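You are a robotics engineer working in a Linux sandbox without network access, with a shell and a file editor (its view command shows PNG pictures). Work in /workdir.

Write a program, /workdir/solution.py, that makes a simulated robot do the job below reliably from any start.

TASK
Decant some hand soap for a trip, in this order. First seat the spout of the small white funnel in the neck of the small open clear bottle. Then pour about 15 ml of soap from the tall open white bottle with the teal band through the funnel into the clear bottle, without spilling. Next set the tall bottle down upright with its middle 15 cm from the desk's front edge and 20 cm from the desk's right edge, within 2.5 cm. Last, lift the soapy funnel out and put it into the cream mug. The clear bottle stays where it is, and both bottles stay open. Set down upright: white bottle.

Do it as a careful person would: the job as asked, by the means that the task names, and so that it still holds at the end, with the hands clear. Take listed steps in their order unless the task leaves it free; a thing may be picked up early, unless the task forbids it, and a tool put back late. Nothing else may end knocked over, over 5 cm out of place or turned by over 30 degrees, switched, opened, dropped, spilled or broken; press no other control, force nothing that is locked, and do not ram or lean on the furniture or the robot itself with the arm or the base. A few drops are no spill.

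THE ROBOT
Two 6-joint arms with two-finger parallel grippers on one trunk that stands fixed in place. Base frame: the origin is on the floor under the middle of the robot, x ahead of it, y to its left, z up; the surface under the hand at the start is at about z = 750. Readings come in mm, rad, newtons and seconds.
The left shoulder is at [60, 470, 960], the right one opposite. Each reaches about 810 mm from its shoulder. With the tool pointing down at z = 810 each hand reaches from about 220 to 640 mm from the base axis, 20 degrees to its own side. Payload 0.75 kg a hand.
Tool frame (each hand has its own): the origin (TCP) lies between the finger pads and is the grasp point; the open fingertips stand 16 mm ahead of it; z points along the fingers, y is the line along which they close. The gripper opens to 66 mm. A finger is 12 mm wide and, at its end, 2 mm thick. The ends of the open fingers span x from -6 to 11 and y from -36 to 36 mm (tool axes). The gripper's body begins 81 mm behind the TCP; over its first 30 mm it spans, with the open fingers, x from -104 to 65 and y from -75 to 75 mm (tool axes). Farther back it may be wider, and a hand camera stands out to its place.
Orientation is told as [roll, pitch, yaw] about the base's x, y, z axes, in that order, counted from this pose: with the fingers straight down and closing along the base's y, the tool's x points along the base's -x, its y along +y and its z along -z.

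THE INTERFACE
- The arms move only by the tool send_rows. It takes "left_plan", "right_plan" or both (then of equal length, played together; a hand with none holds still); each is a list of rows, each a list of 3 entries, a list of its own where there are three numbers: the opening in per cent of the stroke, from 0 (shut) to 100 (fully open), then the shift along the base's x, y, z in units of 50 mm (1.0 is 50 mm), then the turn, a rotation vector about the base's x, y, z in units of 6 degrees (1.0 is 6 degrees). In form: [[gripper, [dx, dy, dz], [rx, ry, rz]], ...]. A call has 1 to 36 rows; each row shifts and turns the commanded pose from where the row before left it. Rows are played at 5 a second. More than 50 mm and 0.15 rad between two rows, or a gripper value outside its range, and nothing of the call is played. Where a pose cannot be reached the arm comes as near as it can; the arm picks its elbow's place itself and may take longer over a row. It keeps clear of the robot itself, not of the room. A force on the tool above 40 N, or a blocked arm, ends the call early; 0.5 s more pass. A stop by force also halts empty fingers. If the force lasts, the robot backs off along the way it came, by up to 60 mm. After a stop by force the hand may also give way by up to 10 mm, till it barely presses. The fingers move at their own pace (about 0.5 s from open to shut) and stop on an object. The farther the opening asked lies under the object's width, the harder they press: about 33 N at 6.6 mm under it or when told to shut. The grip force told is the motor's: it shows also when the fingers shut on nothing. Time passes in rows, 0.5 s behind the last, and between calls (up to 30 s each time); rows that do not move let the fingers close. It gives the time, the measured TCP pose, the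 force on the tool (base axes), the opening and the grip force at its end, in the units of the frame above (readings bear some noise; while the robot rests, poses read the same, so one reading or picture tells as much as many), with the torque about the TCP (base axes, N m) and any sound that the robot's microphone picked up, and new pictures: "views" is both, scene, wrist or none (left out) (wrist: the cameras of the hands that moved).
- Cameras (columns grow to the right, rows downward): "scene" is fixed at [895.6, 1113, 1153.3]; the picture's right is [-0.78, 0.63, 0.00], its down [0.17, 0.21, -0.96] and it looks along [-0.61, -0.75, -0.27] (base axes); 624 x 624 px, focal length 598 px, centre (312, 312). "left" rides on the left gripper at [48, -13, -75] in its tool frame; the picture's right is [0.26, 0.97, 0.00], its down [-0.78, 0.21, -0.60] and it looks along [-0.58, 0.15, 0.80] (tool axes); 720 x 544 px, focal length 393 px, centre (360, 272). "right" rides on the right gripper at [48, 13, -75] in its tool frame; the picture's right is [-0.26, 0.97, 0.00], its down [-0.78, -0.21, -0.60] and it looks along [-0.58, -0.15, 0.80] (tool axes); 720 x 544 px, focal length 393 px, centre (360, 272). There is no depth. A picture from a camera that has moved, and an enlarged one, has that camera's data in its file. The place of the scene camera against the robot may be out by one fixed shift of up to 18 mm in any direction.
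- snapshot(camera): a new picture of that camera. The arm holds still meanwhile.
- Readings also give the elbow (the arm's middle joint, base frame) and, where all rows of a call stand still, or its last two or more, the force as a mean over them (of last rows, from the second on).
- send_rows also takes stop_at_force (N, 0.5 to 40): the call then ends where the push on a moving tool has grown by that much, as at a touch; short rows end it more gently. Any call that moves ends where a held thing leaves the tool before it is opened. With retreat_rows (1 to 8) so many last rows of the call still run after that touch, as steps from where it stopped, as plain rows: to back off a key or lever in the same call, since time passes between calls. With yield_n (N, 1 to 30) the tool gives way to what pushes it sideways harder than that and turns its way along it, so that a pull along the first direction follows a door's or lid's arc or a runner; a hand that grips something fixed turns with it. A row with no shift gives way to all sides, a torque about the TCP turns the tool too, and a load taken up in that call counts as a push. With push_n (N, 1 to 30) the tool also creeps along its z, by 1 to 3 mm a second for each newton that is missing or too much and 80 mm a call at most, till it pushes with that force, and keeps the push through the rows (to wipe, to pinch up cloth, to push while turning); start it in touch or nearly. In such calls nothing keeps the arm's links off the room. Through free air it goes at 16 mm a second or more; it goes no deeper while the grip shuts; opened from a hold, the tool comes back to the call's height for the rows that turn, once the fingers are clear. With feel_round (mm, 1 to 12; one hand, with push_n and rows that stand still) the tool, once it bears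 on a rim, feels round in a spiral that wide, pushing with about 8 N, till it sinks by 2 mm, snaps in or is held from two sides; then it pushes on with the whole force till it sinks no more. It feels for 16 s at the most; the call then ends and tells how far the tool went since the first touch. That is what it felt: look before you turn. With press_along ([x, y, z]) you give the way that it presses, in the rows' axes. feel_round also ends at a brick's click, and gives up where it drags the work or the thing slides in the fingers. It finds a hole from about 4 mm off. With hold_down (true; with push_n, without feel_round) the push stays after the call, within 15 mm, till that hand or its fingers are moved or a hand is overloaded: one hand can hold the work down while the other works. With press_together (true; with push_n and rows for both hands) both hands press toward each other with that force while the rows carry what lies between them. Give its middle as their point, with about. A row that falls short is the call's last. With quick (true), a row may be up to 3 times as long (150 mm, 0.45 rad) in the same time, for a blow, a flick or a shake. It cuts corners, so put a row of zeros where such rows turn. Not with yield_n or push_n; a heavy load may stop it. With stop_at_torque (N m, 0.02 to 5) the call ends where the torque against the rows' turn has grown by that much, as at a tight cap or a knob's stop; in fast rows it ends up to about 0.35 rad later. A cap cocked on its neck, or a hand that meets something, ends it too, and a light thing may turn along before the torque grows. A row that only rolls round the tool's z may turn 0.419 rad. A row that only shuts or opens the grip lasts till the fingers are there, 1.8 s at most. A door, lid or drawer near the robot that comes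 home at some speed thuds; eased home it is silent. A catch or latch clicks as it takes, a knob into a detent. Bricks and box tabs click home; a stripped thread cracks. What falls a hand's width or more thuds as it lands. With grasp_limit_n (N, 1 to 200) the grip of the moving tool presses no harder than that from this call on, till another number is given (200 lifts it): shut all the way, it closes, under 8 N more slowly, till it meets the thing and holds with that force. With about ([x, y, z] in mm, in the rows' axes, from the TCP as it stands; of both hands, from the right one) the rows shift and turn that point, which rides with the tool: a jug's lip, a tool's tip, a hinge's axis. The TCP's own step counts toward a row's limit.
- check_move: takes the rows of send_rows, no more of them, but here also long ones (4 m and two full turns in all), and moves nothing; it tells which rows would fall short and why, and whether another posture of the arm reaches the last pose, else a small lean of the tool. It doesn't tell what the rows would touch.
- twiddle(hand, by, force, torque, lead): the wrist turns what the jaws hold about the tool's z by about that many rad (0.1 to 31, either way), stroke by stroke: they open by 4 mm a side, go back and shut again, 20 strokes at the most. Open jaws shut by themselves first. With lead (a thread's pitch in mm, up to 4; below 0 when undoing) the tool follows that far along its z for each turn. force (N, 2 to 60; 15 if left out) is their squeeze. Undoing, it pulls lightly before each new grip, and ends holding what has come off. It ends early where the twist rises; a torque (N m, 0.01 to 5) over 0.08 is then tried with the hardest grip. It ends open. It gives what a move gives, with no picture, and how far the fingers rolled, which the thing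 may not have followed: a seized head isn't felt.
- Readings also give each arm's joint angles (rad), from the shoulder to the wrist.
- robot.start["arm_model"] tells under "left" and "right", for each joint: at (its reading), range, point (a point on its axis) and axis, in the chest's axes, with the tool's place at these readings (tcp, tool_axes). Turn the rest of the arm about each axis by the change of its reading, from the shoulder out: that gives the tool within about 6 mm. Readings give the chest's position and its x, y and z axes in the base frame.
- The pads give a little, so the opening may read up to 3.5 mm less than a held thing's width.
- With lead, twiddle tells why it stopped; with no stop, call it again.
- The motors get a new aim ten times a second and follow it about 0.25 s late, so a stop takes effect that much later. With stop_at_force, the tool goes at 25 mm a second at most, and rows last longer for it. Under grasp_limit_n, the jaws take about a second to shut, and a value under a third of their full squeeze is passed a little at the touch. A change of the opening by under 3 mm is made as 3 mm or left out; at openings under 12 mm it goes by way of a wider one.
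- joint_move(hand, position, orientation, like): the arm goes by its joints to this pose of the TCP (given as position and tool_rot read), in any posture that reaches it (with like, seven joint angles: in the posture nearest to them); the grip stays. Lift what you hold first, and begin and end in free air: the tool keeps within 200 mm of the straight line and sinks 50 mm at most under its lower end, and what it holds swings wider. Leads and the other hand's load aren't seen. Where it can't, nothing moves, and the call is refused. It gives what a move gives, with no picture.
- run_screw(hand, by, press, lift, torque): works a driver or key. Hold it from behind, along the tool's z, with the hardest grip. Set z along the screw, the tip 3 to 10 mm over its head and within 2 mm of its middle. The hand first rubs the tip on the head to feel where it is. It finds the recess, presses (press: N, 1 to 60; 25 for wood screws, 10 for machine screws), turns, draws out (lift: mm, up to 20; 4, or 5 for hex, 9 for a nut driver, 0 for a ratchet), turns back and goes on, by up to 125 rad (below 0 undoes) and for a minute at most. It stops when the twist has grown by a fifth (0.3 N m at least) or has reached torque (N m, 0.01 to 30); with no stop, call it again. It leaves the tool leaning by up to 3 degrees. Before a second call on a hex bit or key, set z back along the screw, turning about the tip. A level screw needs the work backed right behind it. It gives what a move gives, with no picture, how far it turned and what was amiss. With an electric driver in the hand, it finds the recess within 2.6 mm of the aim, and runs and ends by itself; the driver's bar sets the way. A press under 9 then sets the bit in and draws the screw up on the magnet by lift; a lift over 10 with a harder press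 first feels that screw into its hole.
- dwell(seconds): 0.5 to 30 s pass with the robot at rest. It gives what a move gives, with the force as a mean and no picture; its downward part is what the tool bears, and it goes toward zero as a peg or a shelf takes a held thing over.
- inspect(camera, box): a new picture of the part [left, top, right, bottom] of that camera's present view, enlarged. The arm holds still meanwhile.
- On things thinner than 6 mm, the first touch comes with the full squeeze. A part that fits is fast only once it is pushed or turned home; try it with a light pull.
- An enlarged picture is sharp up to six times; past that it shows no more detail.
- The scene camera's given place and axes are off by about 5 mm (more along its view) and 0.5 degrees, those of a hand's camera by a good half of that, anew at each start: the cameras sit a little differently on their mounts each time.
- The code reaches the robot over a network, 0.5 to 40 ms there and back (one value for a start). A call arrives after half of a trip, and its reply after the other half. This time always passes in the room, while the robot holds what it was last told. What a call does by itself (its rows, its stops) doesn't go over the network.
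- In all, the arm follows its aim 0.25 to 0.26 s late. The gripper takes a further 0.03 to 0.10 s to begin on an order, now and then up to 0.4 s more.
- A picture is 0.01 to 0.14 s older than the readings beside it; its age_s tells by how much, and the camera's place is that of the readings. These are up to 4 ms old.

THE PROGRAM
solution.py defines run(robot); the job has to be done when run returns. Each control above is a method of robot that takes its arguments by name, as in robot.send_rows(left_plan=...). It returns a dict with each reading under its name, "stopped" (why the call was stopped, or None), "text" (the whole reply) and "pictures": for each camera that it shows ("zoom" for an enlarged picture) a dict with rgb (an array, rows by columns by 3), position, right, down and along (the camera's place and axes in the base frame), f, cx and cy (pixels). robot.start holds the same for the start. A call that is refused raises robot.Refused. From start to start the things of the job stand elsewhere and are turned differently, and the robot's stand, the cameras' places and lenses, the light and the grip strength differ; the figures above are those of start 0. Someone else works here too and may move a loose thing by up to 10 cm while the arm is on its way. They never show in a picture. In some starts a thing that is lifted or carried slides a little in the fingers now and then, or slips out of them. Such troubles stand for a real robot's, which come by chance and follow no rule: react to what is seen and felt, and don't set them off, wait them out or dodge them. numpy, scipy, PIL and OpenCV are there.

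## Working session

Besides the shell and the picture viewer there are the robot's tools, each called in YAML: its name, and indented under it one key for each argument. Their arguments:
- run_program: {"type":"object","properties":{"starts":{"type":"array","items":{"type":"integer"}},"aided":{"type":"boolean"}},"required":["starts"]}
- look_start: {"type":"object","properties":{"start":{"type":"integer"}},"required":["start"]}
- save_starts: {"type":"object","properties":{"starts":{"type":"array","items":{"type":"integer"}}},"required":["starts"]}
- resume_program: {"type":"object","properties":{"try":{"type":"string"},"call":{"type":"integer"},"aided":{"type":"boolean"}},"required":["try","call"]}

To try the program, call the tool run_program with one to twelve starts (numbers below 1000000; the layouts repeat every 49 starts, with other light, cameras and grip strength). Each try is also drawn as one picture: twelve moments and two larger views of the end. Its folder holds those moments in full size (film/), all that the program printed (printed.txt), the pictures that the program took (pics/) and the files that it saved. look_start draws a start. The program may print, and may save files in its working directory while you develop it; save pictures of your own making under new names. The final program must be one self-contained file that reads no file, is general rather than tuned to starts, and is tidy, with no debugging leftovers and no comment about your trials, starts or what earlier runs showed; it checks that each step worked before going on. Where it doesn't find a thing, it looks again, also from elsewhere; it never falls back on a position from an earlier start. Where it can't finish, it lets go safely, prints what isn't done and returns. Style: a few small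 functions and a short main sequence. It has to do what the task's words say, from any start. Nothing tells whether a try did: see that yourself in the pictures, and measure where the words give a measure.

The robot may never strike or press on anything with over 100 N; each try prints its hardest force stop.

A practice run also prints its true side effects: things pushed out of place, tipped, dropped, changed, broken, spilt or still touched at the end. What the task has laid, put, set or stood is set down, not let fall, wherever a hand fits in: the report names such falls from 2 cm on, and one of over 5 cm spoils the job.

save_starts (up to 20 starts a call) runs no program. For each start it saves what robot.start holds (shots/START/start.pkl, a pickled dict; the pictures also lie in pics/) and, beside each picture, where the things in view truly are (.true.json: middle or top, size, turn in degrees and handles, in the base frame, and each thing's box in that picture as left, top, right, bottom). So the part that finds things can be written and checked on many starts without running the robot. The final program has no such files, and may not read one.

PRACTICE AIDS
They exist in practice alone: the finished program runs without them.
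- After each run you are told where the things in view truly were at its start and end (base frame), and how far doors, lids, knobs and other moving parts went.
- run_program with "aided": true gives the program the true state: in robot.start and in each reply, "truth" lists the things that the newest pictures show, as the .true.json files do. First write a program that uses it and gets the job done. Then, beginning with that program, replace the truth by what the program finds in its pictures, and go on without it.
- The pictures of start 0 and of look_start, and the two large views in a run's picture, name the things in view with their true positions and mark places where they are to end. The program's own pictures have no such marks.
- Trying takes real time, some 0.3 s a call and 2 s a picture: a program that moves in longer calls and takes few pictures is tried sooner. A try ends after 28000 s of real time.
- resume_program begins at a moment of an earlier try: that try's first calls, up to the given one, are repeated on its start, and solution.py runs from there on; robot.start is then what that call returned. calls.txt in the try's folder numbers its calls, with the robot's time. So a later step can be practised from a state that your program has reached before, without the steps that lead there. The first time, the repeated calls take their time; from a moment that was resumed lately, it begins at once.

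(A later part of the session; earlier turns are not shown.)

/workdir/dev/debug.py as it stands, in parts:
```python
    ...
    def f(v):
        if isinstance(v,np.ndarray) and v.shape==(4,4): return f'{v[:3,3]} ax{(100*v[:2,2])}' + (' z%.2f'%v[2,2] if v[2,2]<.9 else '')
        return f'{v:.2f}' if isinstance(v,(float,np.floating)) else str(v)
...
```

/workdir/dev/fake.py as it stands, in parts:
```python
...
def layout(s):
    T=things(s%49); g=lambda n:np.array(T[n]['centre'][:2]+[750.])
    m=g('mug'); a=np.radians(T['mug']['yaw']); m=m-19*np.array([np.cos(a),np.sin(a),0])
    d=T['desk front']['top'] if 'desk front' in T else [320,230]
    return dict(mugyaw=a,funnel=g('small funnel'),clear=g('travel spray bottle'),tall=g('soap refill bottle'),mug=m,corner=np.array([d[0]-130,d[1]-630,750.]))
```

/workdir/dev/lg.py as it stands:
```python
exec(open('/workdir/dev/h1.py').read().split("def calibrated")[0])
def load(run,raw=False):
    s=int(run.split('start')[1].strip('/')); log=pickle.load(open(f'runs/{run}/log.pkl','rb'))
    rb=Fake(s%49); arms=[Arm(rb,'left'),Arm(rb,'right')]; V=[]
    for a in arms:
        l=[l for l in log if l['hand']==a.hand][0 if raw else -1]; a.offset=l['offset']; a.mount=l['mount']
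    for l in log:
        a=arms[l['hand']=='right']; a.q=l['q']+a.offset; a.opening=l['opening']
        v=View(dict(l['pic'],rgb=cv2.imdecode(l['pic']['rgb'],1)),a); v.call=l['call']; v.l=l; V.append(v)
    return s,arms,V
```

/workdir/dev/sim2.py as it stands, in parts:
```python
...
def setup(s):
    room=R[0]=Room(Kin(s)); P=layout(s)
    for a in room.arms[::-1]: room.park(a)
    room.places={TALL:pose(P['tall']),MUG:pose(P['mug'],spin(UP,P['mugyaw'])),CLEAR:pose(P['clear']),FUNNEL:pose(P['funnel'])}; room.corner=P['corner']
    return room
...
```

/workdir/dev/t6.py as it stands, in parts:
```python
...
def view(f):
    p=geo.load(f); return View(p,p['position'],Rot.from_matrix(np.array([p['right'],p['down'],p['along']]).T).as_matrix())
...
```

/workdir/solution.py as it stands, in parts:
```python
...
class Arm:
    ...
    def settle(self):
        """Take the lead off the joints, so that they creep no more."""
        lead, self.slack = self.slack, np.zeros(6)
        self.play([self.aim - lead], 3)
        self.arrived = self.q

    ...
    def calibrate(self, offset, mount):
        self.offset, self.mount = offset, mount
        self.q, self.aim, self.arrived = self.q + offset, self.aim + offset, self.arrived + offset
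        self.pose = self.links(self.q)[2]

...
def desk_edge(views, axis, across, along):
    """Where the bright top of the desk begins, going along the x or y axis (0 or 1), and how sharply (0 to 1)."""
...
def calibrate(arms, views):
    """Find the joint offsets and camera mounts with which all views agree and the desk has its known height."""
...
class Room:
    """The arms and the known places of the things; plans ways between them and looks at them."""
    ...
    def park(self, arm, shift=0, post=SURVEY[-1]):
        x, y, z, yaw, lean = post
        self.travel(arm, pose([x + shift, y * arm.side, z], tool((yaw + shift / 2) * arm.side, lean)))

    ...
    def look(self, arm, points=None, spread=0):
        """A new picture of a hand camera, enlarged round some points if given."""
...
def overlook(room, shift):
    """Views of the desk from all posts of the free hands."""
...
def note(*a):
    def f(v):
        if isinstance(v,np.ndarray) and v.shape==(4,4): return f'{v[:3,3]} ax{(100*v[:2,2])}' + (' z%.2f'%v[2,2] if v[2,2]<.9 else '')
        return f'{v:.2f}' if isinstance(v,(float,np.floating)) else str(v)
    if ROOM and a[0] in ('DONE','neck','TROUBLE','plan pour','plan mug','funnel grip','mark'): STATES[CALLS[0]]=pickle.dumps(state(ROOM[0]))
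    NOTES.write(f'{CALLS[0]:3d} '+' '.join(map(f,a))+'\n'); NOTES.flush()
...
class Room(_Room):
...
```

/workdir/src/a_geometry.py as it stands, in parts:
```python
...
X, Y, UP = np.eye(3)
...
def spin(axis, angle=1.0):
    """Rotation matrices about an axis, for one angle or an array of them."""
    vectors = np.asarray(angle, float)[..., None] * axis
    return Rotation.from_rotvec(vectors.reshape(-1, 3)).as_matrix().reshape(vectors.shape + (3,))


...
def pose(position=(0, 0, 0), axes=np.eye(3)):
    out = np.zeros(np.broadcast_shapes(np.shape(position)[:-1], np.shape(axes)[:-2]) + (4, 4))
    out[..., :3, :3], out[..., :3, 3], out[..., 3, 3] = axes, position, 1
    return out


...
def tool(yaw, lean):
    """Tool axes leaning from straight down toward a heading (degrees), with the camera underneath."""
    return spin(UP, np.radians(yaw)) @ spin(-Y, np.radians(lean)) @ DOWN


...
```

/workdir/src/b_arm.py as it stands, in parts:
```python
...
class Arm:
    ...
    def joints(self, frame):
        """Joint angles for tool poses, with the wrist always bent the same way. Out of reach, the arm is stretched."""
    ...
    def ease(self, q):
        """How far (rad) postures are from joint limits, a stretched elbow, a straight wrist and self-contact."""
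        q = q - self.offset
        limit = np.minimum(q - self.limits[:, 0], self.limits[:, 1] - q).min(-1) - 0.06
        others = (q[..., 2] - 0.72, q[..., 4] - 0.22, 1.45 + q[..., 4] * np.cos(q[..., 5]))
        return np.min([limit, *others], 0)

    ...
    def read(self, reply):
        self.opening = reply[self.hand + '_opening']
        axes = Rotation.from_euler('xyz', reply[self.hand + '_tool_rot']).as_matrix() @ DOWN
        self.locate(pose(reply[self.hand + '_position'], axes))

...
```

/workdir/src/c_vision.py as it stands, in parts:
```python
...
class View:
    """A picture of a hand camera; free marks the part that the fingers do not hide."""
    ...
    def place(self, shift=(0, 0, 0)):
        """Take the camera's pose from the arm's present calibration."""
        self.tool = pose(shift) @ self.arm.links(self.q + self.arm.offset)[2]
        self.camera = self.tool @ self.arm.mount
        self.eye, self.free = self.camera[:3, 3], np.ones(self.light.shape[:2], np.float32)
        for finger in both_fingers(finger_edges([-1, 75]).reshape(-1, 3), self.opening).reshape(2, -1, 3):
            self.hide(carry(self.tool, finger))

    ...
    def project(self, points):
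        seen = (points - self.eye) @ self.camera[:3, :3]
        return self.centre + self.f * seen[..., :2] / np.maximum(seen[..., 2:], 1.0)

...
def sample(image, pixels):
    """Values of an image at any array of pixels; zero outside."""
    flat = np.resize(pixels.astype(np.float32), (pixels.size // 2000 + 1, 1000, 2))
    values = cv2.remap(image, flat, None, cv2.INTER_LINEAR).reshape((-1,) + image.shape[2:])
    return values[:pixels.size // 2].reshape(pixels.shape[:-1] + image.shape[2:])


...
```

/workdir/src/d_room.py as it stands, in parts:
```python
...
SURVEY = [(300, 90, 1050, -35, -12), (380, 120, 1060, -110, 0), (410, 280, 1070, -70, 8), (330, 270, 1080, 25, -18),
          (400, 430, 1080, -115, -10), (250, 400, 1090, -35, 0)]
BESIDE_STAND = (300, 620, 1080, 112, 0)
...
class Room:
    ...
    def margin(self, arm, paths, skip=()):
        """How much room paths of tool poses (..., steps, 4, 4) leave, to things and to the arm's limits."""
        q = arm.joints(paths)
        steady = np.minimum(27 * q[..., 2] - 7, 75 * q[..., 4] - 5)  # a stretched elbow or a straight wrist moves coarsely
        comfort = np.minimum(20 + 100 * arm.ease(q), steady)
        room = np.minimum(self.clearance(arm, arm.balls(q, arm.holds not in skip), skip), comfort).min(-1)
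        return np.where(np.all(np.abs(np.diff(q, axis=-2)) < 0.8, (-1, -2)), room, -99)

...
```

View /workdir/dev/m.png

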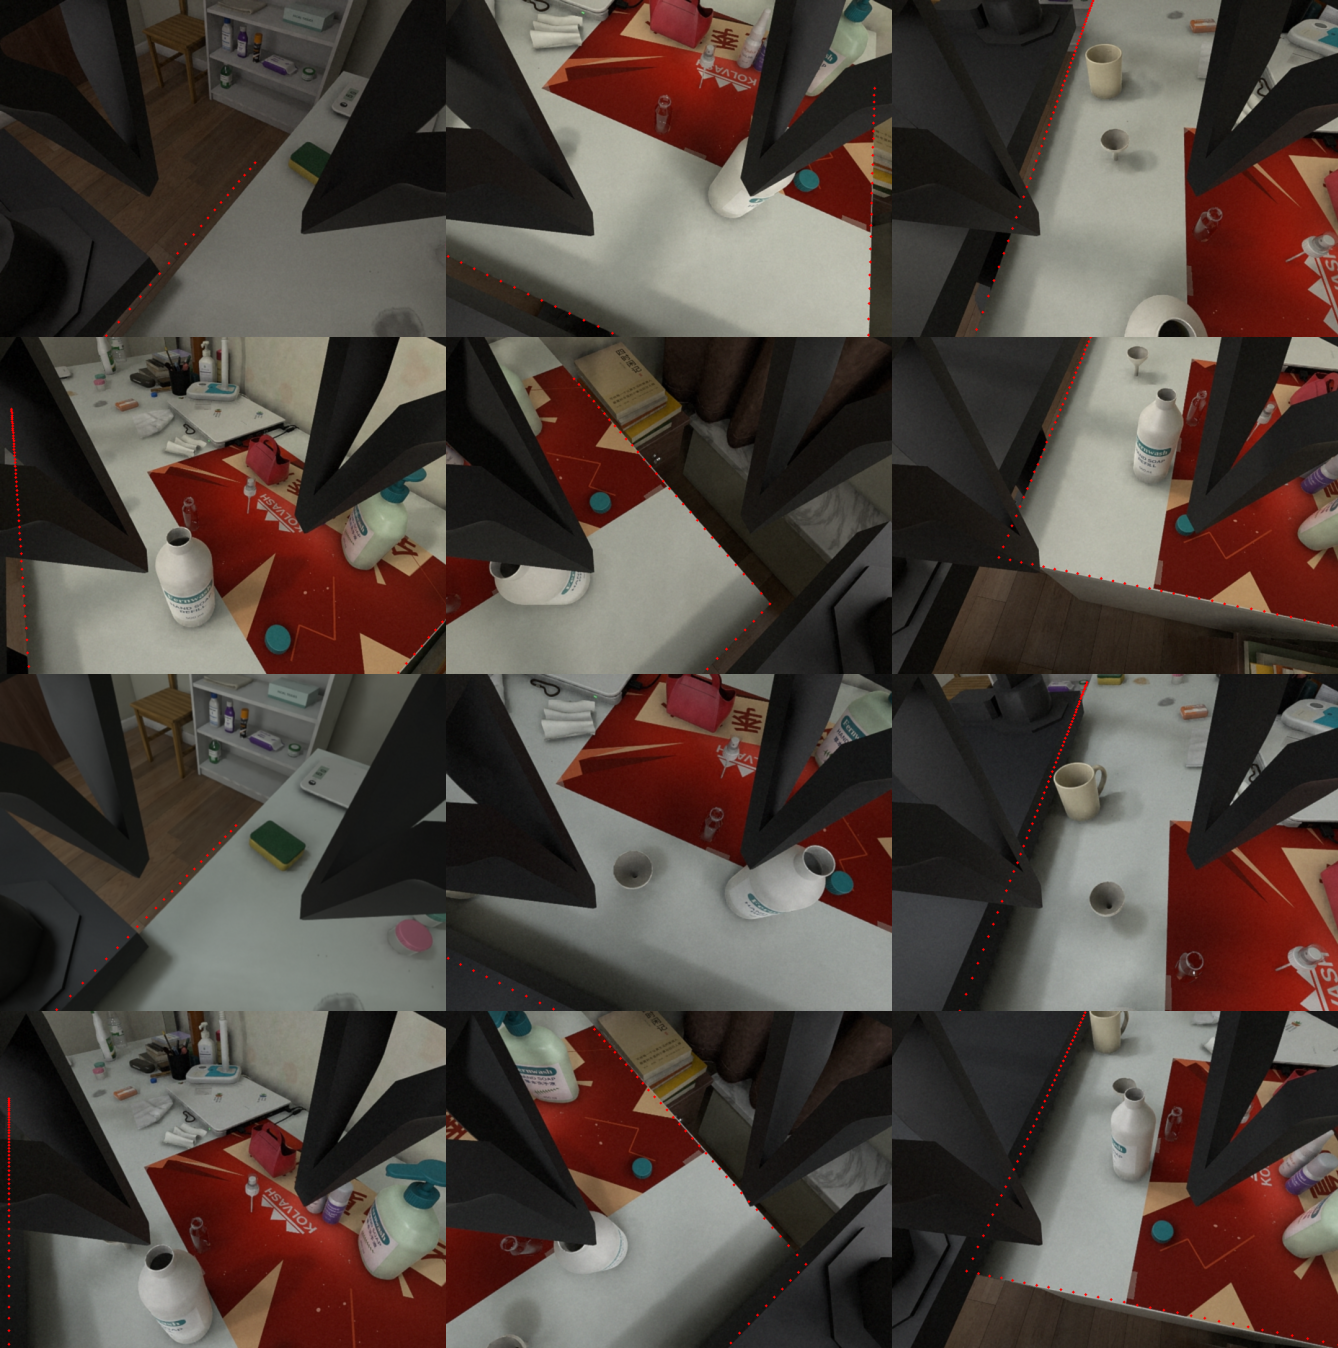

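```bash
cd /workdir/dev; cat > t1.py <<'E'
__name__="x"; import sys; exec(open("/workdir/dev/sim2.py").read())
np.set_printoptions(precision=2,suppress=True,linewidth=250)
room=setup(0); arm=room.left; print(arm.limits.T)
for post in SURVEY+[BESIDE_STAND,(260,720,960,60,-25),(250,740,920,55,-30),(240,780,900,60,-15),(220,790,880,60,-20),(260,700,900,90,-10),(270,720,900,100,0),(200,760,900,30,-20),(300,760,900,140,0),(220,720,880,90,-10)]:
    x,y,z,yaw,lean=post; f=pose([x,y,z],tool(yaw,lean)); q=arm.joints(f); cam=f@arm.mount
    v=View(room.robot.start['pictures']['left'],arm); v.q=q; v.place()
    vis=[]
    for fx in (130,190,250):
        ys=np.arange(600,1000,10.); P=np.c_[0*ys+fx,ys,0*ys+750]; ok=sample(v.free,v.project(P))>.5
        vis.append(''.join('#' if o else '.' for o in ok))
    print(post,q,'ease %.2f margin %.0f'%(arm.ease(q),room.margin(arm,f[None])),cam[:3,3].round(),*vis)
E
python3 t1.py
```

```text
[[-3.05 -1.82  0.03 -3.05 -1.83 -3.05]
 [ 3.05  1.22  3.11  3.05  2.2   3.05]]
(300, 90, 1050, -35, -12) [0.97 0.48 0.93 0.08 1.92 0.38] ease 0.21 margin 18 [ 266.   98. 1133.] ........................................ ........................................ ........................................
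(380, 120, 1060, -110, 0) [ 0.83  0.43  0.97 -0.    1.74 -1.09] ease 0.25 margin 19 [ 384.  170. 1135.] ........................................ ........................................ ........................................
(410, 280, 1070, -70, 8) [ 0.45  0.06  1.47  0.1   1.51 -0.77] ease 0.63 margin 33 [ 378.  330. 1137.] ........................................ ........................................ ........................................
(330, 270, 1080, 25, -18) [0.49 0.03 1.5  0.26 1.8  0.96] ease 0.34 margin 33 [ 315.  248. 1166.] ###########............................. ####################.................... ........................................
(400, 430, 1080, -115, -10) [ 0.22 -0.09  1.62 -0.17  1.57 -1.8 ] ease 0.57 margin 37 [ 403.  467. 1162.] ........................................ ........................................ ........................................
(250, 400, 1090, -35, 0) [ 0.35 -0.51  1.95 -0.    1.7  -0.26] ease 0.44 margin 46 [ 203.  417. 1165.] ........................................ ........................................ ........................................
(300, 620, 1080, 112, 0) [-0.56 -0.25  1.77 -0.    1.62  1.4 ] ease 0.52 margin 41 [ 330.  580. 1155.] ######################################## ######################################## ########################################
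(260, 720, 960, 60, -25) [-0.93  0.21  1.7   0.05  1.66  0.11] ease 0.47 margin 39 [ 265.  703. 1048.] ..################...................... ######################################## ########################################
(250, 740, 920, 55, -30) [-0.96  0.35  1.66  0.    1.65  0.  ] ease 0.49 margin 38 [ 258.  729. 1009.] ....###############..................... ..###################################### ########################################
(240, 780, 900, 60, -15) [-1.05  0.29  1.75  0.    1.36  0.  ] ease 0.78 margin 40 [238. 750. 985.] .............##############............. ...........############################# ..........##############################
(220, 790, 880, 60, -20) [-1.1   0.38  1.71 -0.02  1.4  -0.04] ease 0.74 margin 33 [221. 766. 967.] ............############................ ...........############################# .........###############################
(260, 700, 900, 90, -10) [-0.92  0.06  2.07  0.11  1.15  0.59] ease 0.93 margin 49 [273. 665. 982.] #############.......#################### ..###################################### ...#####################################
(270, 720, 900, 100, 0) [-0.87  0.04  2.08 -0.    1.02  0.87] ease 0.80 margin 49 [291. 674. 975.] ..##############.....################### ....#################################### .......#################################
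(200, 760, 900, 30, -20) [-1.02  0.22  1.89 -0.17  1.35 -0.43] ease 0.79 margin 44 [189. 739. 987.] ..........####################.......... ....#########################........... #########...############################
(300, 760, 900, 140, 0) [-0.88  0.18  1.89 -0.    1.07  1.56] ease 0.85 margin 44 [346. 739. 975.] #######.......########################## ###########..########################### ################################........
(220, 720, 880, 90, -10) [-1.06  0.08  2.12  0.1   1.09  0.46] ease 0.87 margin 32 [233. 685. 962.] ...###########...####################### .....################################### .......#################################
```

```bash
cd /workdir; cat > dev/x_edge.py <<'E'
def run(robot):
    room=Room(robot); views=list(overlook(room,0)); note('calibration',calibrate(room.arms,views),*[np.degrees(arm.offset) for arm in room.arms])
    for post in [BESIDE_STAND,(260,720,960,60,-25),(240,780,900,60,-15),(260,700,900,90,-10),(220,720,900,90,-10),(200,760,900,30,-20)]:
        room.park(room.left,0,post); room.left.settle()
        note('edge',post,*desk_edge([room.look(room.left)],0,np.arange(60,340,1.0),np.arange(690,840,2.0)))
    room.park(room.left)
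E
sh dev/mk.sh dev/x_edge.py; tail -5 dev/mk.sh; grep -n "def run" solution.py
```

```text
#!/bin/sh
cd /workdir; cat src/[a-f]_*.py $1 dev/debug.py > solution.py; python3 -m pyflakes solution.py 2>/dev/null; python3 -c "import solution"
1199:def run(robot):
1205:def run(robot):
1267:def run(robot):
```

run_program:
  starts: [124,125,127,128,129,131,132,134,136,138,112,118]
  aided: true

```text
start 124: the program ran to its end; ended at 89 s after 45 calls; force stops 0; side effects: none; picture: runs/054_start124/film.png
truly, at the start (base frame, mm): small funnel middle [377.0, 76.0, 779.0], turned -83.0 degrees; travel spray bottle middle [490.0, 13.0, 789.0], turned 70.0 degrees; soap refill bottle middle [416.0, -120.0, 840.0], turned 23.0 degrees; desk front top [320.0, 280.0, 750.0], turned -90.0 degrees; mug middle [313.0, 330.0, 797.0], turned 134.0 degrees; refill cap middle [500.0, -230.0, 759.0], turned -90.0 degrees; clear sprayer hood middle [620.0, 1.0, 836.0], turned -90.0 degrees; sprayer button middle [620.0, 1.0, 837.0], slid to -0.0 (shut 0.0, open 4.0); sprayer top middle [620.0, 0.0, 790.0], turned -90.0 degrees
truly, at the end (base frame, mm): small funnel middle [377.0, 76.0, 779.0], turned -83.0 degrees; travel spray bottle middle [490.0, 13.0, 789.0], turned 70.0 degrees; soap refill bottle middle [416.0, -120.0, 840.0], turned 23.0 degrees; mug middle [313.0, 330.0, 797.0], turned 134.0 degrees; refill cap middle [500.0, -230.0, 759.0], turned -90.0 degrees
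truly, parts that move: sprayer button slides from 0 (shut) to 4 (open) mm: -0 at the start, -0 to -0 on the way, -0 at the end; right desk drawer slides from 0 (shut) to 350 (open) mm: 0 at the start, 0 to 0 on the way, 0 at the end; hand soap pump slides from 0 (shut) to 13 (open) mm: -0 at the start, -0 to -0 on the way, -0 at the end; left desk drawer slides from 0 (shut) to 350 (open) mm: 0 at the start, 0 to 0 on the way, 0 at the end

start 125: the program ran to its end; ended at 90 s after 45 calls; force stops 0; side effects: none; picture: runs/054_start125/film.png
truly, at the start (base frame, mm): small funnel middle [335.0, -36.0, 779.0], turned 27.0 degrees; travel spray bottle middle [449.0, -113.0, 789.0], turned 101.0 degrees; soap refill bottle middle [377.0, -203.0, 840.0], turned -71.0 degrees; desk front top [270.0, 180.0, 750.0], turned -90.0 degrees; mug middle [258.0, 208.0, 797.0], turned 49.0 degrees; clear sprayer hood middle [570.0, -99.0, 836.0], turned -90.0 degrees; sprayer button middle [570.0, -99.0, 837.0], slid to -0.0 (shut 0.0, open 4.0); sprayer top middle [570.0, -100.0, 790.0], turned -90.0 degrees; crumpled tissue middle [572.0, 219.0, 757.0], its own corners [[505.0, 232.0, 760.0], [558.0, 155.0, 758.0], [638.0, 199.0, 756.0], [603.0, 286.0, 755.0]], 74% lying open; refill cap middle [450.0, -330.0, 759.0], turned -90.0 degrees; pointed cap middle [676.0, -165.0, 841.0], turned -90.0 degrees; leather pouch middle [703.0, -2.0, 789.0]; hand soap pump middle [676.0, -286.0, 937.0], slid to -0.0 (shut 0.0, open 13.0)
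truly, at the end (base frame, mm): small funnel middle [335.0, -36.0, 779.0], turned 27.0 degrees; travel spray bottle middle [449.0, -113.0, 789.0], turned 101.0 degrees; soap refill bottle middle [377.0, -203.0, 840.0], turned -71.0 degrees; mug middle [258.0, 208.0, 797.0], turned 49.0 degrees; refill cap middle [450.0, -330.0, 759.0], turned -90.0 degrees
truly, parts that move: sprayer button slides from 0 (shut) to 4 (open) mm: -0 at the start, -0 to -0 on the way, -0 at the end; hand soap pump slides from 0 (shut) to 13 (open) mm: -0 at the start, -0 to -0 on the way, -0 at the end; kitchen scale tare button slides from 0 (shut) to 2 (open) mm: -0 at the start, -0 to -0 on the way, -0 at the end

start 127: the program ran to its end; ended at 91 s after 45 calls; force stops 0; side effects: none; picture: runs/054_start127/film.png
truly, at the start (base frame, mm): small funnel middle [254.0, 88.0, 779.0], turned -161.0 degrees; travel spray bottle middle [437.0, -95.0, 789.0], turned -133.0 degrees; soap refill bottle middle [363.0, -198.0, 840.0], turned 167.0 degrees; desk front top [270.0, 180.0, 750.0], turned -90.0 degrees; mug middle [322.0, 254.0, 797.0], turned -36.0 degrees; clear sprayer hood middle [570.0, -99.0, 836.0], turned -90.0 degrees; sprayer button middle [570.0, -99.0, 837.0], slid to -0.0 (shut 0.0, open 4.0); sprayer top middle [570.0, -100.0, 790.0], turned -90.0 degrees; refill cap middle [450.0, -330.0, 759.0], turned -90.0 degrees; hand soap pump middle [676.0, -286.0, 937.0], slid to -0.0 (shut 0.0, open 13.0); pointed cap middle [676.0, -165.0, 841.0], turned -90.0 degrees; hand soap bottle collar middle [684.0, -293.0, 836.0], turned -132.0 degrees; round cap middle [683.0, -200.0, 829.0], turned -82.0 degrees; saline bottle middle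 [676.0, -165.0, 787.0], turned -90.0 degrees; cooling lotion bottle middle [683.0, -200.0, 788.0], turned -82.0 degrees; hand soap bottle middle [684.0, -293.0, 828.0], turned -132.0 degrees
truly, at the end (base frame, mm): small funnel middle [254.0, 88.0, 779.0], turned -161.0 degrees; travel spray bottle middle [437.0, -95.0, 789.0], turned -133.0 degrees; soap refill bottle middle [363.0, -198.0, 840.0], turned 167.0 degrees; mug middle [322.0, 254.0, 797.0], turned -36.0 degrees; refill cap middle [450.0, -330.0, 759.0], turned -90.0 degrees
truly, parts that move: sprayer button slides from 0 (shut) to 4 (open) mm: -0 at the start, -0 to -0 on the way, -0 at the end; hand soap pump slides from 0 (shut) to 13 (open) mm: -0 at the start, -0 to -0 on the way, -0 at the end; kitchen scale tare button slides from 0 (shut) to 2 (open) mm: -0 at the start, -0 to -0 on the way, -0 at the end

start 128: the program ran to its end; ended at 90 s after 45 calls; force stops 0; side effects: none; picture: runs/054_start128/film.png
truly, at the start (base frame, mm): small funnel middle [444.0, 21.0, 779.0], turned 150.0 degrees; travel spray bottle middle [492.0, -61.0, 789.0], turned -12.0 degrees; soap refill bottle middle [407.0, -139.0, 840.0], turned 4.0 degrees; desk front top [320.0, 230.0, 750.0], turned -90.0 degrees; mug middle [249.0, 153.0, 797.0], turned 72.0 degrees; clear sprayer hood middle [620.0, -49.0, 836.0], turned -90.0 degrees; sprayer button middle [620.0, -49.0, 837.0], slid to -0.0 (shut 0.0, open 4.0); sprayer top middle [620.0, -49.0, 790.0], turned -90.0 degrees; refill cap middle [500.0, -280.0, 759.0], turned -90.0 degrees; crumpled tissue middle [622.0, 269.0, 757.0], its own corners [[555.0, 282.0, 760.0], [608.0, 205.0, 758.0], [688.0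, 249.0, 756.0], [653.0, 336.0, 755.0]], 74% lying open; hand soap pump middle [726.0, -236.0, 937.0], slid to -0.0 (shut 0.0, open 13.0)
truly, at the end (base frame, mm): small funnel middle [444.0, 21.0, 779.0], turned 150.0 degrees; travel spray bottle middle [492.0, -61.0, 789.0], turned -12.0 degrees; soap refill bottle middle [407.0, -139.0, 840.0], turned 4.0 degrees; desk front top [320.0, 230.0, 750.0], turned -90.0 degrees; mug middle [249.0, 153.0, 797.0], turned 72.0 degrees; refill cap middle [500.0, -280.0, 759.0], turned -90.0 degrees
truly, parts that move: sprayer button slides from 0 (shut) to 4 (open) mm: -0 at the start, -0 to -0 on the way, -0 at the end; hand soap pump slides from 0 (shut) to 13 (open) mm: -0 at the start, -0 to -0 on the way, -0 at the end; right desk drawer slides from 0 (shut) to 350 (open) mm: 0 at the start, 0 to 0 on the way, 0 at the end; left desk drawer slides from 0 (shut) to 350 (open) mm: 0 at the start, 0 to 0 on the way, 0 at the end

start 129: the program ran to its end; ended at 91 s after 45 calls; force stops 0; side effects: none; picture: runs/054_start129/film.png
truly, at the start (base frame, mm): small funnel middle [422.0, 51.0, 779.0], turned -108.0 degrees; travel spray bottle middle [491.0, -45.0, 789.0], turned -154.0 degrees; soap refill bottle middle [392.0, -144.0, 840.0], turned 1.0 degrees; desk front top [320.0, 230.0, 750.0], turned -90.0 degrees; mug middle [291.0, 226.0, 797.0], turned 171.0 degrees; refill cap middle [500.0, -280.0, 759.0], turned -90.0 degrees; clear sprayer hood middle [620.0, -49.0, 836.0], turned -90.0 degrees; sprayer button middle [620.0, -49.0, 837.0], slid to -0.0 (shut 0.0, open 4.0); sprayer top middle [620.0, -49.0, 790.0], turned -90.0 degrees; hand soap pump middle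 [726.0, -236.0, 937.0], slid to -0.0 (shut 0.0, open 13.0); crumpled tissue middle [622.0, 269.0, 757.0], its own corners [[555.0, 282.0, 760.0], [608.0, 205.0, 758.0], [688.0, 249.0, 756.0], [653.0, 336.0, 755.0]], 74% lying open; pointed cap middle [727.0, -115.0, 841.0], turned -90.0 degrees; hand soap bottle collar middle [734.0, -243.0, 836.0], turned -132.0 degrees
truly, at the end (base frame, mm): small funnel middle [422.0, 51.0, 779.0], turned -108.0 degrees; travel spray bottle middle [491.0, -45.0, 789.0], turned -154.0 degrees; soap refill bottle middle [392.0, -144.0, 840.0], turned 1.0 degrees; desk front top [320.0, 230.0, 750.0], turned -90.0 degrees; mug middle [291.0, 226.0, 797.0], turned 171.0 degrees; refill cap middle [500.0, -280.0, 759.0], turned -90.0 degrees
truly, parts that move: sprayer button slides from 0 (shut) to 4 (open) mm: -0 at the start, -0 to -0 on the way, -0 at the end; hand soap pump slides from 0 (shut) to 13 (open) mm: -0 at the start, -0 to -0 on the way, -0 at the end; right desk drawer slides from 0 (shut) to 350 (open) mm: 0 at the start, 0 to 0 on the way, 0 at the end; left desk drawer slides from 0 (shut) to 350 (open) mm: 0 at the start, 0 to 0 on the way, 0 at the end

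start 131: the program ran to its end; ended at 90 s after 45 calls; force stops 0; side effects: none; picture: runs/054_start131/film.png
truly, at the start (base frame, mm): small funnel middle [334.0, 50.0, 779.0], turned 63.0 degrees; travel spray bottle middle [491.0, -13.0, 789.0], turned -133.0 degrees; soap refill bottle middle [425.0, -144.0, 840.0], turned -166.0 degrees; desk front top [320.0, 230.0, 750.0], turned -90.0 degrees; mug middle [368.0, 266.0, 797.0], turned 18.0 degrees; clear sprayer hood middle [620.0, -49.0, 836.0], turned -90.0 degrees; sprayer button middle [620.0, -49.0, 837.0], slid to -0.0 (shut 0.0, open 4.0); refill cap middle [500.0, -280.0, 759.0], turned -90.0 degrees; sprayer top middle [620.0, -49.0, 790.0], turned -90.0 degrees; hand soap pump middle [726.0, -236.0, 937.0], slid to -0.0 (shut 0.0, open 13.0); pointed cap middle [727.0, -115.0, 841.0], turned -90.0 degrees; hand soap bottle collar middle [734.0, -243.0, 836.0], turned -132.0 degrees; round cap middle [733.0, -149.0, 829.0], turned -82.0 degrees
truly, at the end (base frame, mm): small funnel middle [334.0, 50.0, 779.0], turned 63.0 degrees; travel spray bottle middle [491.0, -13.0, 789.0], turned -133.0 degrees; soap refill bottle middle [425.0, -144.0, 840.0], turned -166.0 degrees; mug middle [368.0, 266.0, 797.0], turned 18.0 degrees; refill cap middle [500.0, -280.0, 759.0], turned -90.0 degrees
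truly, parts that move: sprayer button slides from 0 (shut) to 4 (open) mm: -0 at the start, -0 to -0 on the way, -0 at the end; hand soap pump slides from 0 (shut) to 13 (open) mm: -0 at the start, -0 to -0 on the way, -0 at the end; right desk drawer slides from 0 (shut) to 350 (open) mm: 0 at the start, 0 to 0 on the way, 0 at the end; left desk drawer slides from 0 (shut) to 350 (open) mm: 0 at the start, 0 to 0 on the way, 0 at the end

start 132: the program ran to its end; ended at 91 s after 45 calls; force stops 0; side effects: none; picture: runs/054_start132/film.png
truly, at the start (base frame, mm): small funnel middle [274.0, 142.0, 779.0], turned 56.0 degrees; travel spray bottle middle [453.0, -12.0, 789.0], turned -127.0 degrees; soap refill bottle middle [378.0, -99.0, 840.0], turned 141.0 degrees; desk front top [270.0, 280.0, 750.0], turned -90.0 degrees; mug middle [311.0, 249.0, 797.0], turned -178.0 degrees; refill cap middle [450.0, -230.0, 759.0], turned -90.0 degrees; clear sprayer hood middle [570.0, 1.0, 836.0], turned -90.0 degrees; sprayer button middle [570.0, 1.0, 837.0], slid to -0.0 (shut 0.0, open 4.0); sprayer top middle [570.0, 1.0, 790.0], turned -90.0 degrees; hand soap pump middle [676.0, -186.0, 937.0], slid to -0.0 (shut 0.0, open 13.0)
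truly, at the end (base frame, mm): small funnel middle [274.0, 142.0, 779.0], turned 56.0 degrees; travel spray bottle middle [453.0, -12.0, 789.0], turned -127.0 degrees; soap refill bottle middle [378.0, -99.0, 840.0], turned 141.0 degrees; desk front top [270.0, 280.0, 750.0], turned -90.0 degrees; mug middle [311.0, 249.0, 797.0], turned -178.0 degrees; refill cap middle [450.0, -230.0, 759.0], turned -90.0 degrees
truly, parts that move: sprayer button slides from 0 (shut) to 4 (open) mm: -0 at the start, -0 to -0 on the way, -0 at the end; hand soap pump slides from 0 (shut) to 13 (open) mm: -0 at the start, -0 to -0 on the way, -0 at the end

start 134: the program ran to its end; ended at 90 s after 45 calls; force stops 0; side effects: none; picture: runs/054_start134/film.png
truly, at the start (base frame, mm): small funnel middle [347.0, 121.0, 779.0], turned 13.0 degrees; travel spray bottle middle [498.0, -18.0, 789.0], turned 83.0 degrees; soap refill bottle middle [422.0, -167.0, 840.0], turned -18.0 degrees; desk front top [320.0, 230.0, 750.0], turned -90.0 degrees; mug middle [305.0, 351.0, 797.0], turned 80.0 degrees; clear sprayer hood middle [620.0, -49.0, 836.0], turned -90.0 degrees; sprayer button middle [620.0, -49.0, 837.0], slid to -0.0 (shut 0.0, open 4.0); refill cap middle [500.0, -280.0, 759.0], turned -90.0 degrees; sprayer top middle [620.0, -49.0, 790.0], turned -90.0 degrees; crumpled tissue middle [622.0, 269.0, 757.0], its own corners [[555.0, 282.0, 760.0], [608.0, 205.0, 758.0], [688.0, 249.0, 756.0], [653.0, 336.0, 755.0]], 74% lying open
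truly, at the end (base frame, mm): small funnel middle [347.0, 121.0, 779.0], turned 13.0 degrees; travel spray bottle middle [498.0, -18.0, 789.0], turned 83.0 degrees; soap refill bottle middle [422.0, -167.0, 840.0], turned -18.0 degrees; desk front top [320.0, 230.0, 750.0], turned -90.0 degrees; mug middle [305.0, 351.0, 797.0], turned 80.0 degrees; refill cap middle [500.0, -280.0, 759.0], turned -90.0 degrees
truly, parts that move: sprayer button slides from 0 (shut) to 4 (open) mm: -0 at the start, -0 to -0 on the way, -0 at the end; right desk drawer slides from 0 (shut) to 350 (open) mm: 0 at the start, 0 to 0 on the way, 0 at the end; hand soap pump slides from 0 (shut) to 13 (open) mm: -0 at the start, -0 to -0 on the way, -0 at the end; left desk drawer slides from 0 (shut) to 350 (open) mm: 0 at the start, 0 to 0 on the way, 0 at the end

start 136: the program ran to its end; ended at 89 s after 45 calls; force stops 0; side effects: none; picture: runs/054_start136/film.png
truly, at the start (base frame, mm): small funnel middle [372.0, 3.0, 779.0], turned -30.0 degrees; travel spray bottle middle [452.0, -70.0, 789.0], turned -50.0 degrees; soap refill bottle middle [370.0, -148.0, 840.0], turned -123.0 degrees; desk front top [270.0, 230.0, 750.0], turned -90.0 degrees; mug middle [274.0, 182.0, 797.0], turned 39.0 degrees; refill cap middle [450.0, -280.0, 759.0], turned -90.0 degrees; hand soap pump middle [676.0, -236.0, 937.0], slid to -0.0 (shut 0.0, open 13.0); clear sprayer hood middle [570.0, -49.0, 836.0], turned -90.0 degrees; sprayer button middle [570.0, -49.0, 837.0], slid to -0.0 (shut 0.0, open 4.0); sprayer top middle [570.0, -49.0, 790.0], turned -90.0 degrees; hand soap bottle collar middle [684.0, -243.0, 836.0], turned -132.0 degrees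; pointed cap middle [677.0, -115.0, 841.0], turned -90.0 degrees; round cap middle [683.0, -149.0, 829.0], turned -82.0 degrees; hand soap bottle middle [684.0, -243.0, 828.0], turned -132.0 degrees; crumpled tissue middle [572.0, 269.0, 757.0], its own corners [[505.0, 282.0, 760.0], [558.0, 205.0, 758.0], [638.0, 249.0, 756.0], [603.0, 336.0, 755.0]], 74% lying open; cooling lotion bottle middle [683.0, -149.0, 788.0], turned -82.0 degrees
truly, at the end (base frame, mm): small funnel middle [372.0, 3.0, 779.0], turned -30.0 degrees; travel spray bottle middle [452.0, -70.0, 789.0], turned -50.0 degrees; soap refill bottle middle [370.0, -148.0, 840.0], turned -123.0 degrees; desk front top [270.0, 230.0, 750.0], turned -90.0 degrees; mug middle [274.0, 182.0, 797.0], turned 39.0 degrees; refill cap middle [450.0, -280.0, 759.0], turned -90.0 degrees
truly, parts that move: hand soap pump slides from 0 (shut) to 13 (open) mm: -0 at the start, -0 to -0 on the way, -0 at the end; sprayer button slides from 0 (shut) to 4 (open) mm: -0 at the start, -0 to -0 on the way, -0 at the end

start 138: the program ran to its end; ended at 91 s after 45 calls; force stops 0; side effects: none; picture: runs/054_start138/film.png
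truly, at the start (base frame, mm): small funnel middle [276.0, 82.0, 779.0], turned 26.0 degrees; travel spray bottle middle [451.0, 23.0, 789.0], turned -163.0 degrees; soap refill bottle middle [364.0, -118.0, 840.0], turned -174.0 degrees; desk front top [270.0, 280.0, 750.0], turned -90.0 degrees; mug middle [287.0, 195.0, 797.0], turned 95.0 degrees; clear sprayer hood middle [570.0, 1.0, 836.0], turned -90.0 degrees; sprayer button middle [570.0, 1.0, 837.0], slid to -0.0 (shut 0.0, open 4.0); refill cap middle [450.0, -230.0, 759.0], turned -90.0 degrees; sprayer top middle [570.0, 0.0, 790.0], turned -90.0 degrees; hand soap pump middle [676.0, -186.0, 937.0], slid to -0.0 (shut 0.0, open 13.0)
truly, at the end (base frame, mm): small funnel middle [276.0, 82.0, 779.0], turned 26.0 degrees; travel spray bottle middle [451.0, 23.0, 789.0], turned -163.0 degrees; soap refill bottle middle [364.0, -118.0, 840.0], turned -174.0 degrees; desk front top [270.0, 280.0, 750.0], turned -90.0 degrees; mug middle [287.0, 195.0, 797.0], turned 95.0 degrees; refill cap middle [450.0, -230.0, 759.0], turned -90.0 degrees
truly, parts that move: sprayer button slides from 0 (shut) to 4 (open) mm: -0 at the start, -0 to -0 on the way, -0 at the end; hand soap pump slides from 0 (shut) to 13 (open) mm: -0 at the start, -0 to -0 on the way, -0 at the end

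start 112: the program ran to its end; ended at 91 s after 45 calls; force stops 0; side effects: none; picture: runs/054_start112/film.png
truly, at the start (base frame, mm): small funnel middle [280.0, 96.0, 779.0], turned -7.0 degrees; travel spray bottle middle [435.0, -9.0, 789.0], turned -90.0 degrees; soap refill bottle middle [338.0, -133.0, 840.0], turned 143.0 degrees; desk front top [270.0, 230.0, 750.0], turned -90.0 degrees; mug middle [385.0, 261.0, 797.0], turned 32.0 degrees; refill cap middle [450.0, -280.0, 759.0], turned -90.0 degrees; clear sprayer hood middle [570.0, -49.0, 836.0], turned -90.0 degrees; sprayer button middle [570.0, -49.0, 837.0], slid to -0.0 (shut 0.0, open 4.0); hand soap pump middle [676.0, -236.0, 937.0], slid to -0.0 (shut 0.0, open 13.0); sprayer top middle [570.0, -49.0, 790.0], turned -90.0 degrees; hand soap bottle collar middle [684.0, -243.0, 836.0], turned -132.0 degrees; pointed cap middle [677.0, -115.0, 841.0], turned -90.0 degrees; round cap middle [683.0, -149.0, 829.0], turned -82.0 degrees; hand soap bottle middle [684.0, -243.0, 828.0], turned -132.0 degrees; cooling lotion bottle middle [683.0, -149.0, 788.0], turned -82.0 degrees; saline bottle middle [677.0, -115.0, 787.0], turned -90.0 degrees
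truly, at the end (base frame, mm): small funnel middle [280.0, 96.0, 779.0], turned -7.0 degrees; travel spray bottle middle [435.0, -9.0, 789.0], turned -90.0 degrees; soap refill bottle middle [338.0, -133.0, 840.0], turned 143.0 degrees; desk front top [270.0, 230.0, 750.0], turned -90.0 degrees; mug middle [385.0, 261.0, 797.0], turned 32.0 degrees; refill cap middle [450.0, -280.0, 759.0], turned -90.0 degrees
truly, parts that move: sprayer button slides from 0 (shut) to 4 (open) mm: -0 at the start, -0 to -0 on the way, -0 at the end; hand soap pump slides from 0 (shut) to 13 (open) mm: -0 at the start, -0 to -0 on the way, -0 at the end; left desk drawer slides from 0 (shut) to 350 (open) mm: 0 at the start, 0 to 0 on the way, 0 at the end

start 118: the program ran to its end; ended at 89 s after 45 calls; force stops 0; side effects: none; picture: runs/054_start118/film.png
truly, at the start (base frame, mm): small funnel middle [262.0, 74.0, 779.0], turned -82.0 degrees; travel spray bottle middle [447.0, -9.0, 789.0], turned -26.0 degrees; soap refill bottle middle [366.0, -166.0, 840.0], turned 113.0 degrees; desk front top [270.0, 230.0, 750.0], turned -90.0 degrees; mug middle [314.0, 238.0, 797.0], turned 78.0 degrees; refill cap middle [450.0, -280.0, 759.0], turned -90.0 degrees; hand soap pump middle [676.0, -236.0, 937.0], slid to -0.0 (shut 0.0, open 13.0); clear sprayer hood middle [570.0, -49.0, 836.0], turned -90.0 degrees; sprayer button middle [570.0, -49.0, 837.0], slid to -0.0 (shut 0.0, open 4.0); sprayer top middle [570.0, -49.0, 790.0], turned -90.0 degrees; hand soap bottle collar middle [684.0, -243.0, 836.0], turned -132.0 degrees; pointed cap middle [677.0, -115.0, 841.0], turned -90.0 degrees; round cap middle [683.0, -149.0, 829.0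], turned -82.0 degrees; hand soap bottle middle [684.0, -243.0, 828.0], turned -132.0 degrees; crumpled tissue middle [572.0, 269.0, 757.0], its own corners [[505.0, 282.0, 760.0], [558.0, 205.0, 758.0], [638.0, 249.0, 756.0], [603.0, 336.0, 755.0]], 74% lying open; cooling lotion bottle middle [683.0, -149.0, 788.0], turned -82.0 degrees
truly, at the end (base frame, mm): small funnel middle [262.0, 74.0, 779.0], turned -82.0 degrees; soap refill bottle middle [366.0, -166.0, 840.0], turned 113.0 degrees; desk front top [270.0, 230.0, 750.0], turned -90.0 degrees; mug middle [314.0, 238.0, 797.0], turned 78.0 degrees; refill cap middle [450.0, -280.0, 759.0], turned -90.0 degrees
truly, parts that move: hand soap pump slides from 0 (shut) to 13 (open) mm: -0 at the start, -0 to -0 on the way, -0 at the end; sprayer button slides from 0 (shut) to 4 (open) mm: -0 at the start, -0 to -0 on the way, -0 at the end
```

```bash
cd /workdir; cat > dev/fe2.py <<'E'
exec(open('/workdir/dev/lg.py').read())
import glob
E=[]
for r in sorted(glob.glob('runs/054*')):
    s=int(r.split('start')[1]); c=layout(s)['corner']
    L=[l.split() for l in open(r+'/notes.txt') if ' edge ' in l]
    E.append([float(l[-2])-c[0] for l in L]); print(s,c[0],E[-1],[l[-1] for l in L])
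E=np.array(E); print(E.mean(0),E.std(0),np.sqrt((E**2).mean(0)))
E
python3 dev/fe2.py
```

```text
112 140.0 [np.float64(9.0), np.float64(8.0), np.float64(9.0), np.float64(8.0), np.float64(8.0), np.float64(8.0)] ['0.63', '0.25', '0.50', '0.40', '0.64', '0.64']
118 140.0 [np.float64(12.0), np.float64(12.0), np.float64(13.0), np.float64(13.0), np.float64(12.0), np.float64(11.0)] ['0.59', '0.31', '0.44', '0.43', '0.62', '0.65']
124 190.0 [np.float64(1.0), np.float64(0.0), np.float64(1.0), np.float64(1.0), np.float64(1.0), np.float64(0.0)] ['0.65', '0.63', '0.53', '0.66', '0.65', '0.65']
125 140.0 [np.float64(12.0), np.float64(11.0), np.float64(12.0), np.float64(10.0), np.float64(11.0), np.float64(10.0)] ['0.60', '0.28', '0.44', '0.42', '0.63', '0.61']
127 140.0 [np.float64(7.0), np.float64(7.0), np.float64(7.0), np.float64(7.0), np.float64(7.0), np.float64(6.0)] ['0.64', '0.25', '0.52', '0.38', '0.66', '0.68']
128 190.0 [np.float64(-14.0), np.float64(-13.0), np.float64(-13.0), np.float64(-11.0), np.float64(-12.0), np.float64(-13.0)] ['0.60', '0.60', '0.52', '0.63', '0.63', '0.66']
129 190.0 [np.float64(-10.0), np.float64(-10.0), np.float64(-10.0), np.float64(-10.0), np.float64(-10.0), np.float64(-10.0)] ['0.61', '0.62', '0.50', '0.63', '0.63', '0.67']
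131 190.0 [np.float64(8.0), np.float64(8.0), np.float64(10.0), np.float64(8.0), np.float64(9.0), np.float64(8.0)] ['0.63', '0.65', '0.58', '0.65', '0.66', '0.70']
132 140.0 [np.float64(-3.0), np.float64(-3.0), np.float64(-3.0), np.float64(-3.0), np.float64(-3.0), np.float64(-3.0)] ['0.64', '0.28', '0.48', '0.36', '0.64', '0.59']
134 190.0 [np.float64(20.0), np.float64(19.0), np.float64(19.0), np.float64(18.0), np.float64(18.0), np.float64(16.0)] ['0.62', '0.67', '0.60', '0.64', '0.66', '0.59']
136 140.0 [np.float64(0.0), np.float64(0.0), np.float64(0.0), np.float64(1.0), np.float64(0.0), np.float64(0.0)] ['0.62', '0.27', '0.48', '0.35', '0.63', '0.62']
138 140.0 [np.float64(-6.0), np.float64(-6.0), np.float64(-6.0), np.float64(-5.0), np.float64(-5.0), np.float64(-6.0)] ['0.61', '0.25', '0.43', '0.31', '0.63', '0.54']
[3.  2.8 3.2 3.1 3.  2.2] [9.6 9.2 9.5 8.7 8.9 8.6] [10.1  9.6 10.1  9.3  9.4  8.9]
```

```bash
cd /workdir; cat > dev/fe2.py <<'E'
exec(open('/workdir/dev/lg.py').read())
import glob
def edge2(view,along):
    out=[]
    across=np.arange(0,280,1.)
    for ang in np.arange(-5,5.1,.25):
        R=spin(UP,np.radians(ang))
        grid=(across[:,None,None]*X+along[:,None]*Y)@R.T+[60,470,750]
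        free = cv2.erode(sample(view.free, view.project(grid)), np.ones((5, 5)))
        light = gaussian_filter(np.log(sample(view.light.min(-1), view.project(grid)) + 10), 1)
        score=np.sum(free*np.tanh(6*np.gradient(light,axis=0)),1)/len(along)
        score=np.sum(free*np.gradient(light,axis=0),1)/len(along)
        out.append((score.max(),across[score.argmax()]+60,ang))
    return max(out)
E=[]
for r in sorted(glob.glob('runs/054*')):
    s,arms,V=load(r[5:]); c=layout(s)['corner']
    R=[edge2(v,np.arange(160,560,2.)) for v in V[12:]]
    E.append([x[1]-c[0] for x in R]); print(s,c[0],'q1 off %.1f'%np.degrees(arms[0].offset[0]),' | '.join('%+.0f %+.2f %.2f'%(x[1]-c[0],x[2],x[0]) for x in R))
E=np.array(E); print(E.mean(0),E.std(0),np.sqrt((E**2).mean(0)))
E
python3 dev/fe2.py
```

```text
112 140.0 q1 off 0.8 +8 -0.25 0.25 | +8 +0.00 0.07 | +9 +0.00 0.08 | +8 +0.00 0.21 | +8 +0.00 0.27 | +8 +0.00 0.13
118 140.0 q1 off 1.2 +8 -0.75 0.20 | +10 -0.50 0.14 | +10 -0.50 0.07 | +10 -0.50 0.21 | +10 -0.50 0.25 | +8 -0.50 0.13
124 190.0 q1 off 0.7 +1 +0.00 0.27 | +0 +0.00 0.31 | +2 +0.25 0.24 | +1 +0.00 0.29 | +1 +0.00 0.31 | +1 +0.25 0.22
125 140.0 q1 off 0.6 +9 -0.50 0.21 | +10 -0.25 0.07 | +10 -0.25 0.07 | +9 -0.25 0.19 | +8 -0.50 0.23 | +6 -0.75 0.12
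127 140.0 q1 off -0.2 +7 +0.00 0.22 | +7 +0.25 0.07 | +8 +0.25 0.09 | +8 +0.25 0.20 | +7 +0.00 0.26 | +4 -0.25 0.15
128 190.0 q1 off 0.5 -10 +0.75 0.21 | -13 +0.00 0.23 | -10 +0.50 0.08 | -11 +0.00 0.23 | -12 +0.00 0.25 | -10 +0.50 0.17
129 190.0 q1 off -0.7 -7 +0.50 0.25 | -8 +0.50 0.30 | -8 +0.50 0.24 | -7 +0.50 0.26 | -7 +0.50 0.28 | -9 +0.25 0.18
131 190.0 q1 off 0.5 +8 +0.00 0.24 | +10 +0.25 0.30 | +10 +0.00 0.27 | +8 +0.00 0.26 | +11 +0.25 0.36 | +8 +0.00 0.26
132 140.0 q1 off -0.6 -1 +0.25 0.25 | +22 -0.50 0.07 | -2 +0.25 0.09 | -2 +0.25 0.23 | -2 +0.25 0.28 | -2 +0.25 0.12
134 190.0 q1 off 2.9 +16 -0.75 0.24 | +17 -0.25 0.35 | +17 -0.25 0.27 | +16 -0.25 0.27 | +18 +0.00 0.32 | +11 -1.00 0.19
136 140.0 q1 off -0.3 +0 +0.00 0.24 | +1 +0.25 0.07 | +3 +0.50 0.08 | +2 +0.25 0.21 | +0 +0.00 0.25 | +1 +0.25 0.11
138 140.0 q1 off -1.1 -4 +0.50 0.23 | -4 +0.50 0.06 | -2 +0.75 0.08 | -3 +0.50 0.21 | -4 +0.25 0.26 | -2 +0.75 0.10
[2.9 5.  3.9 3.2 3.2 2. ] [7.3 9.7 7.8 7.6 8.2 6.5] [ 7.9 10.9  8.8  8.3  8.8  6.8]
```

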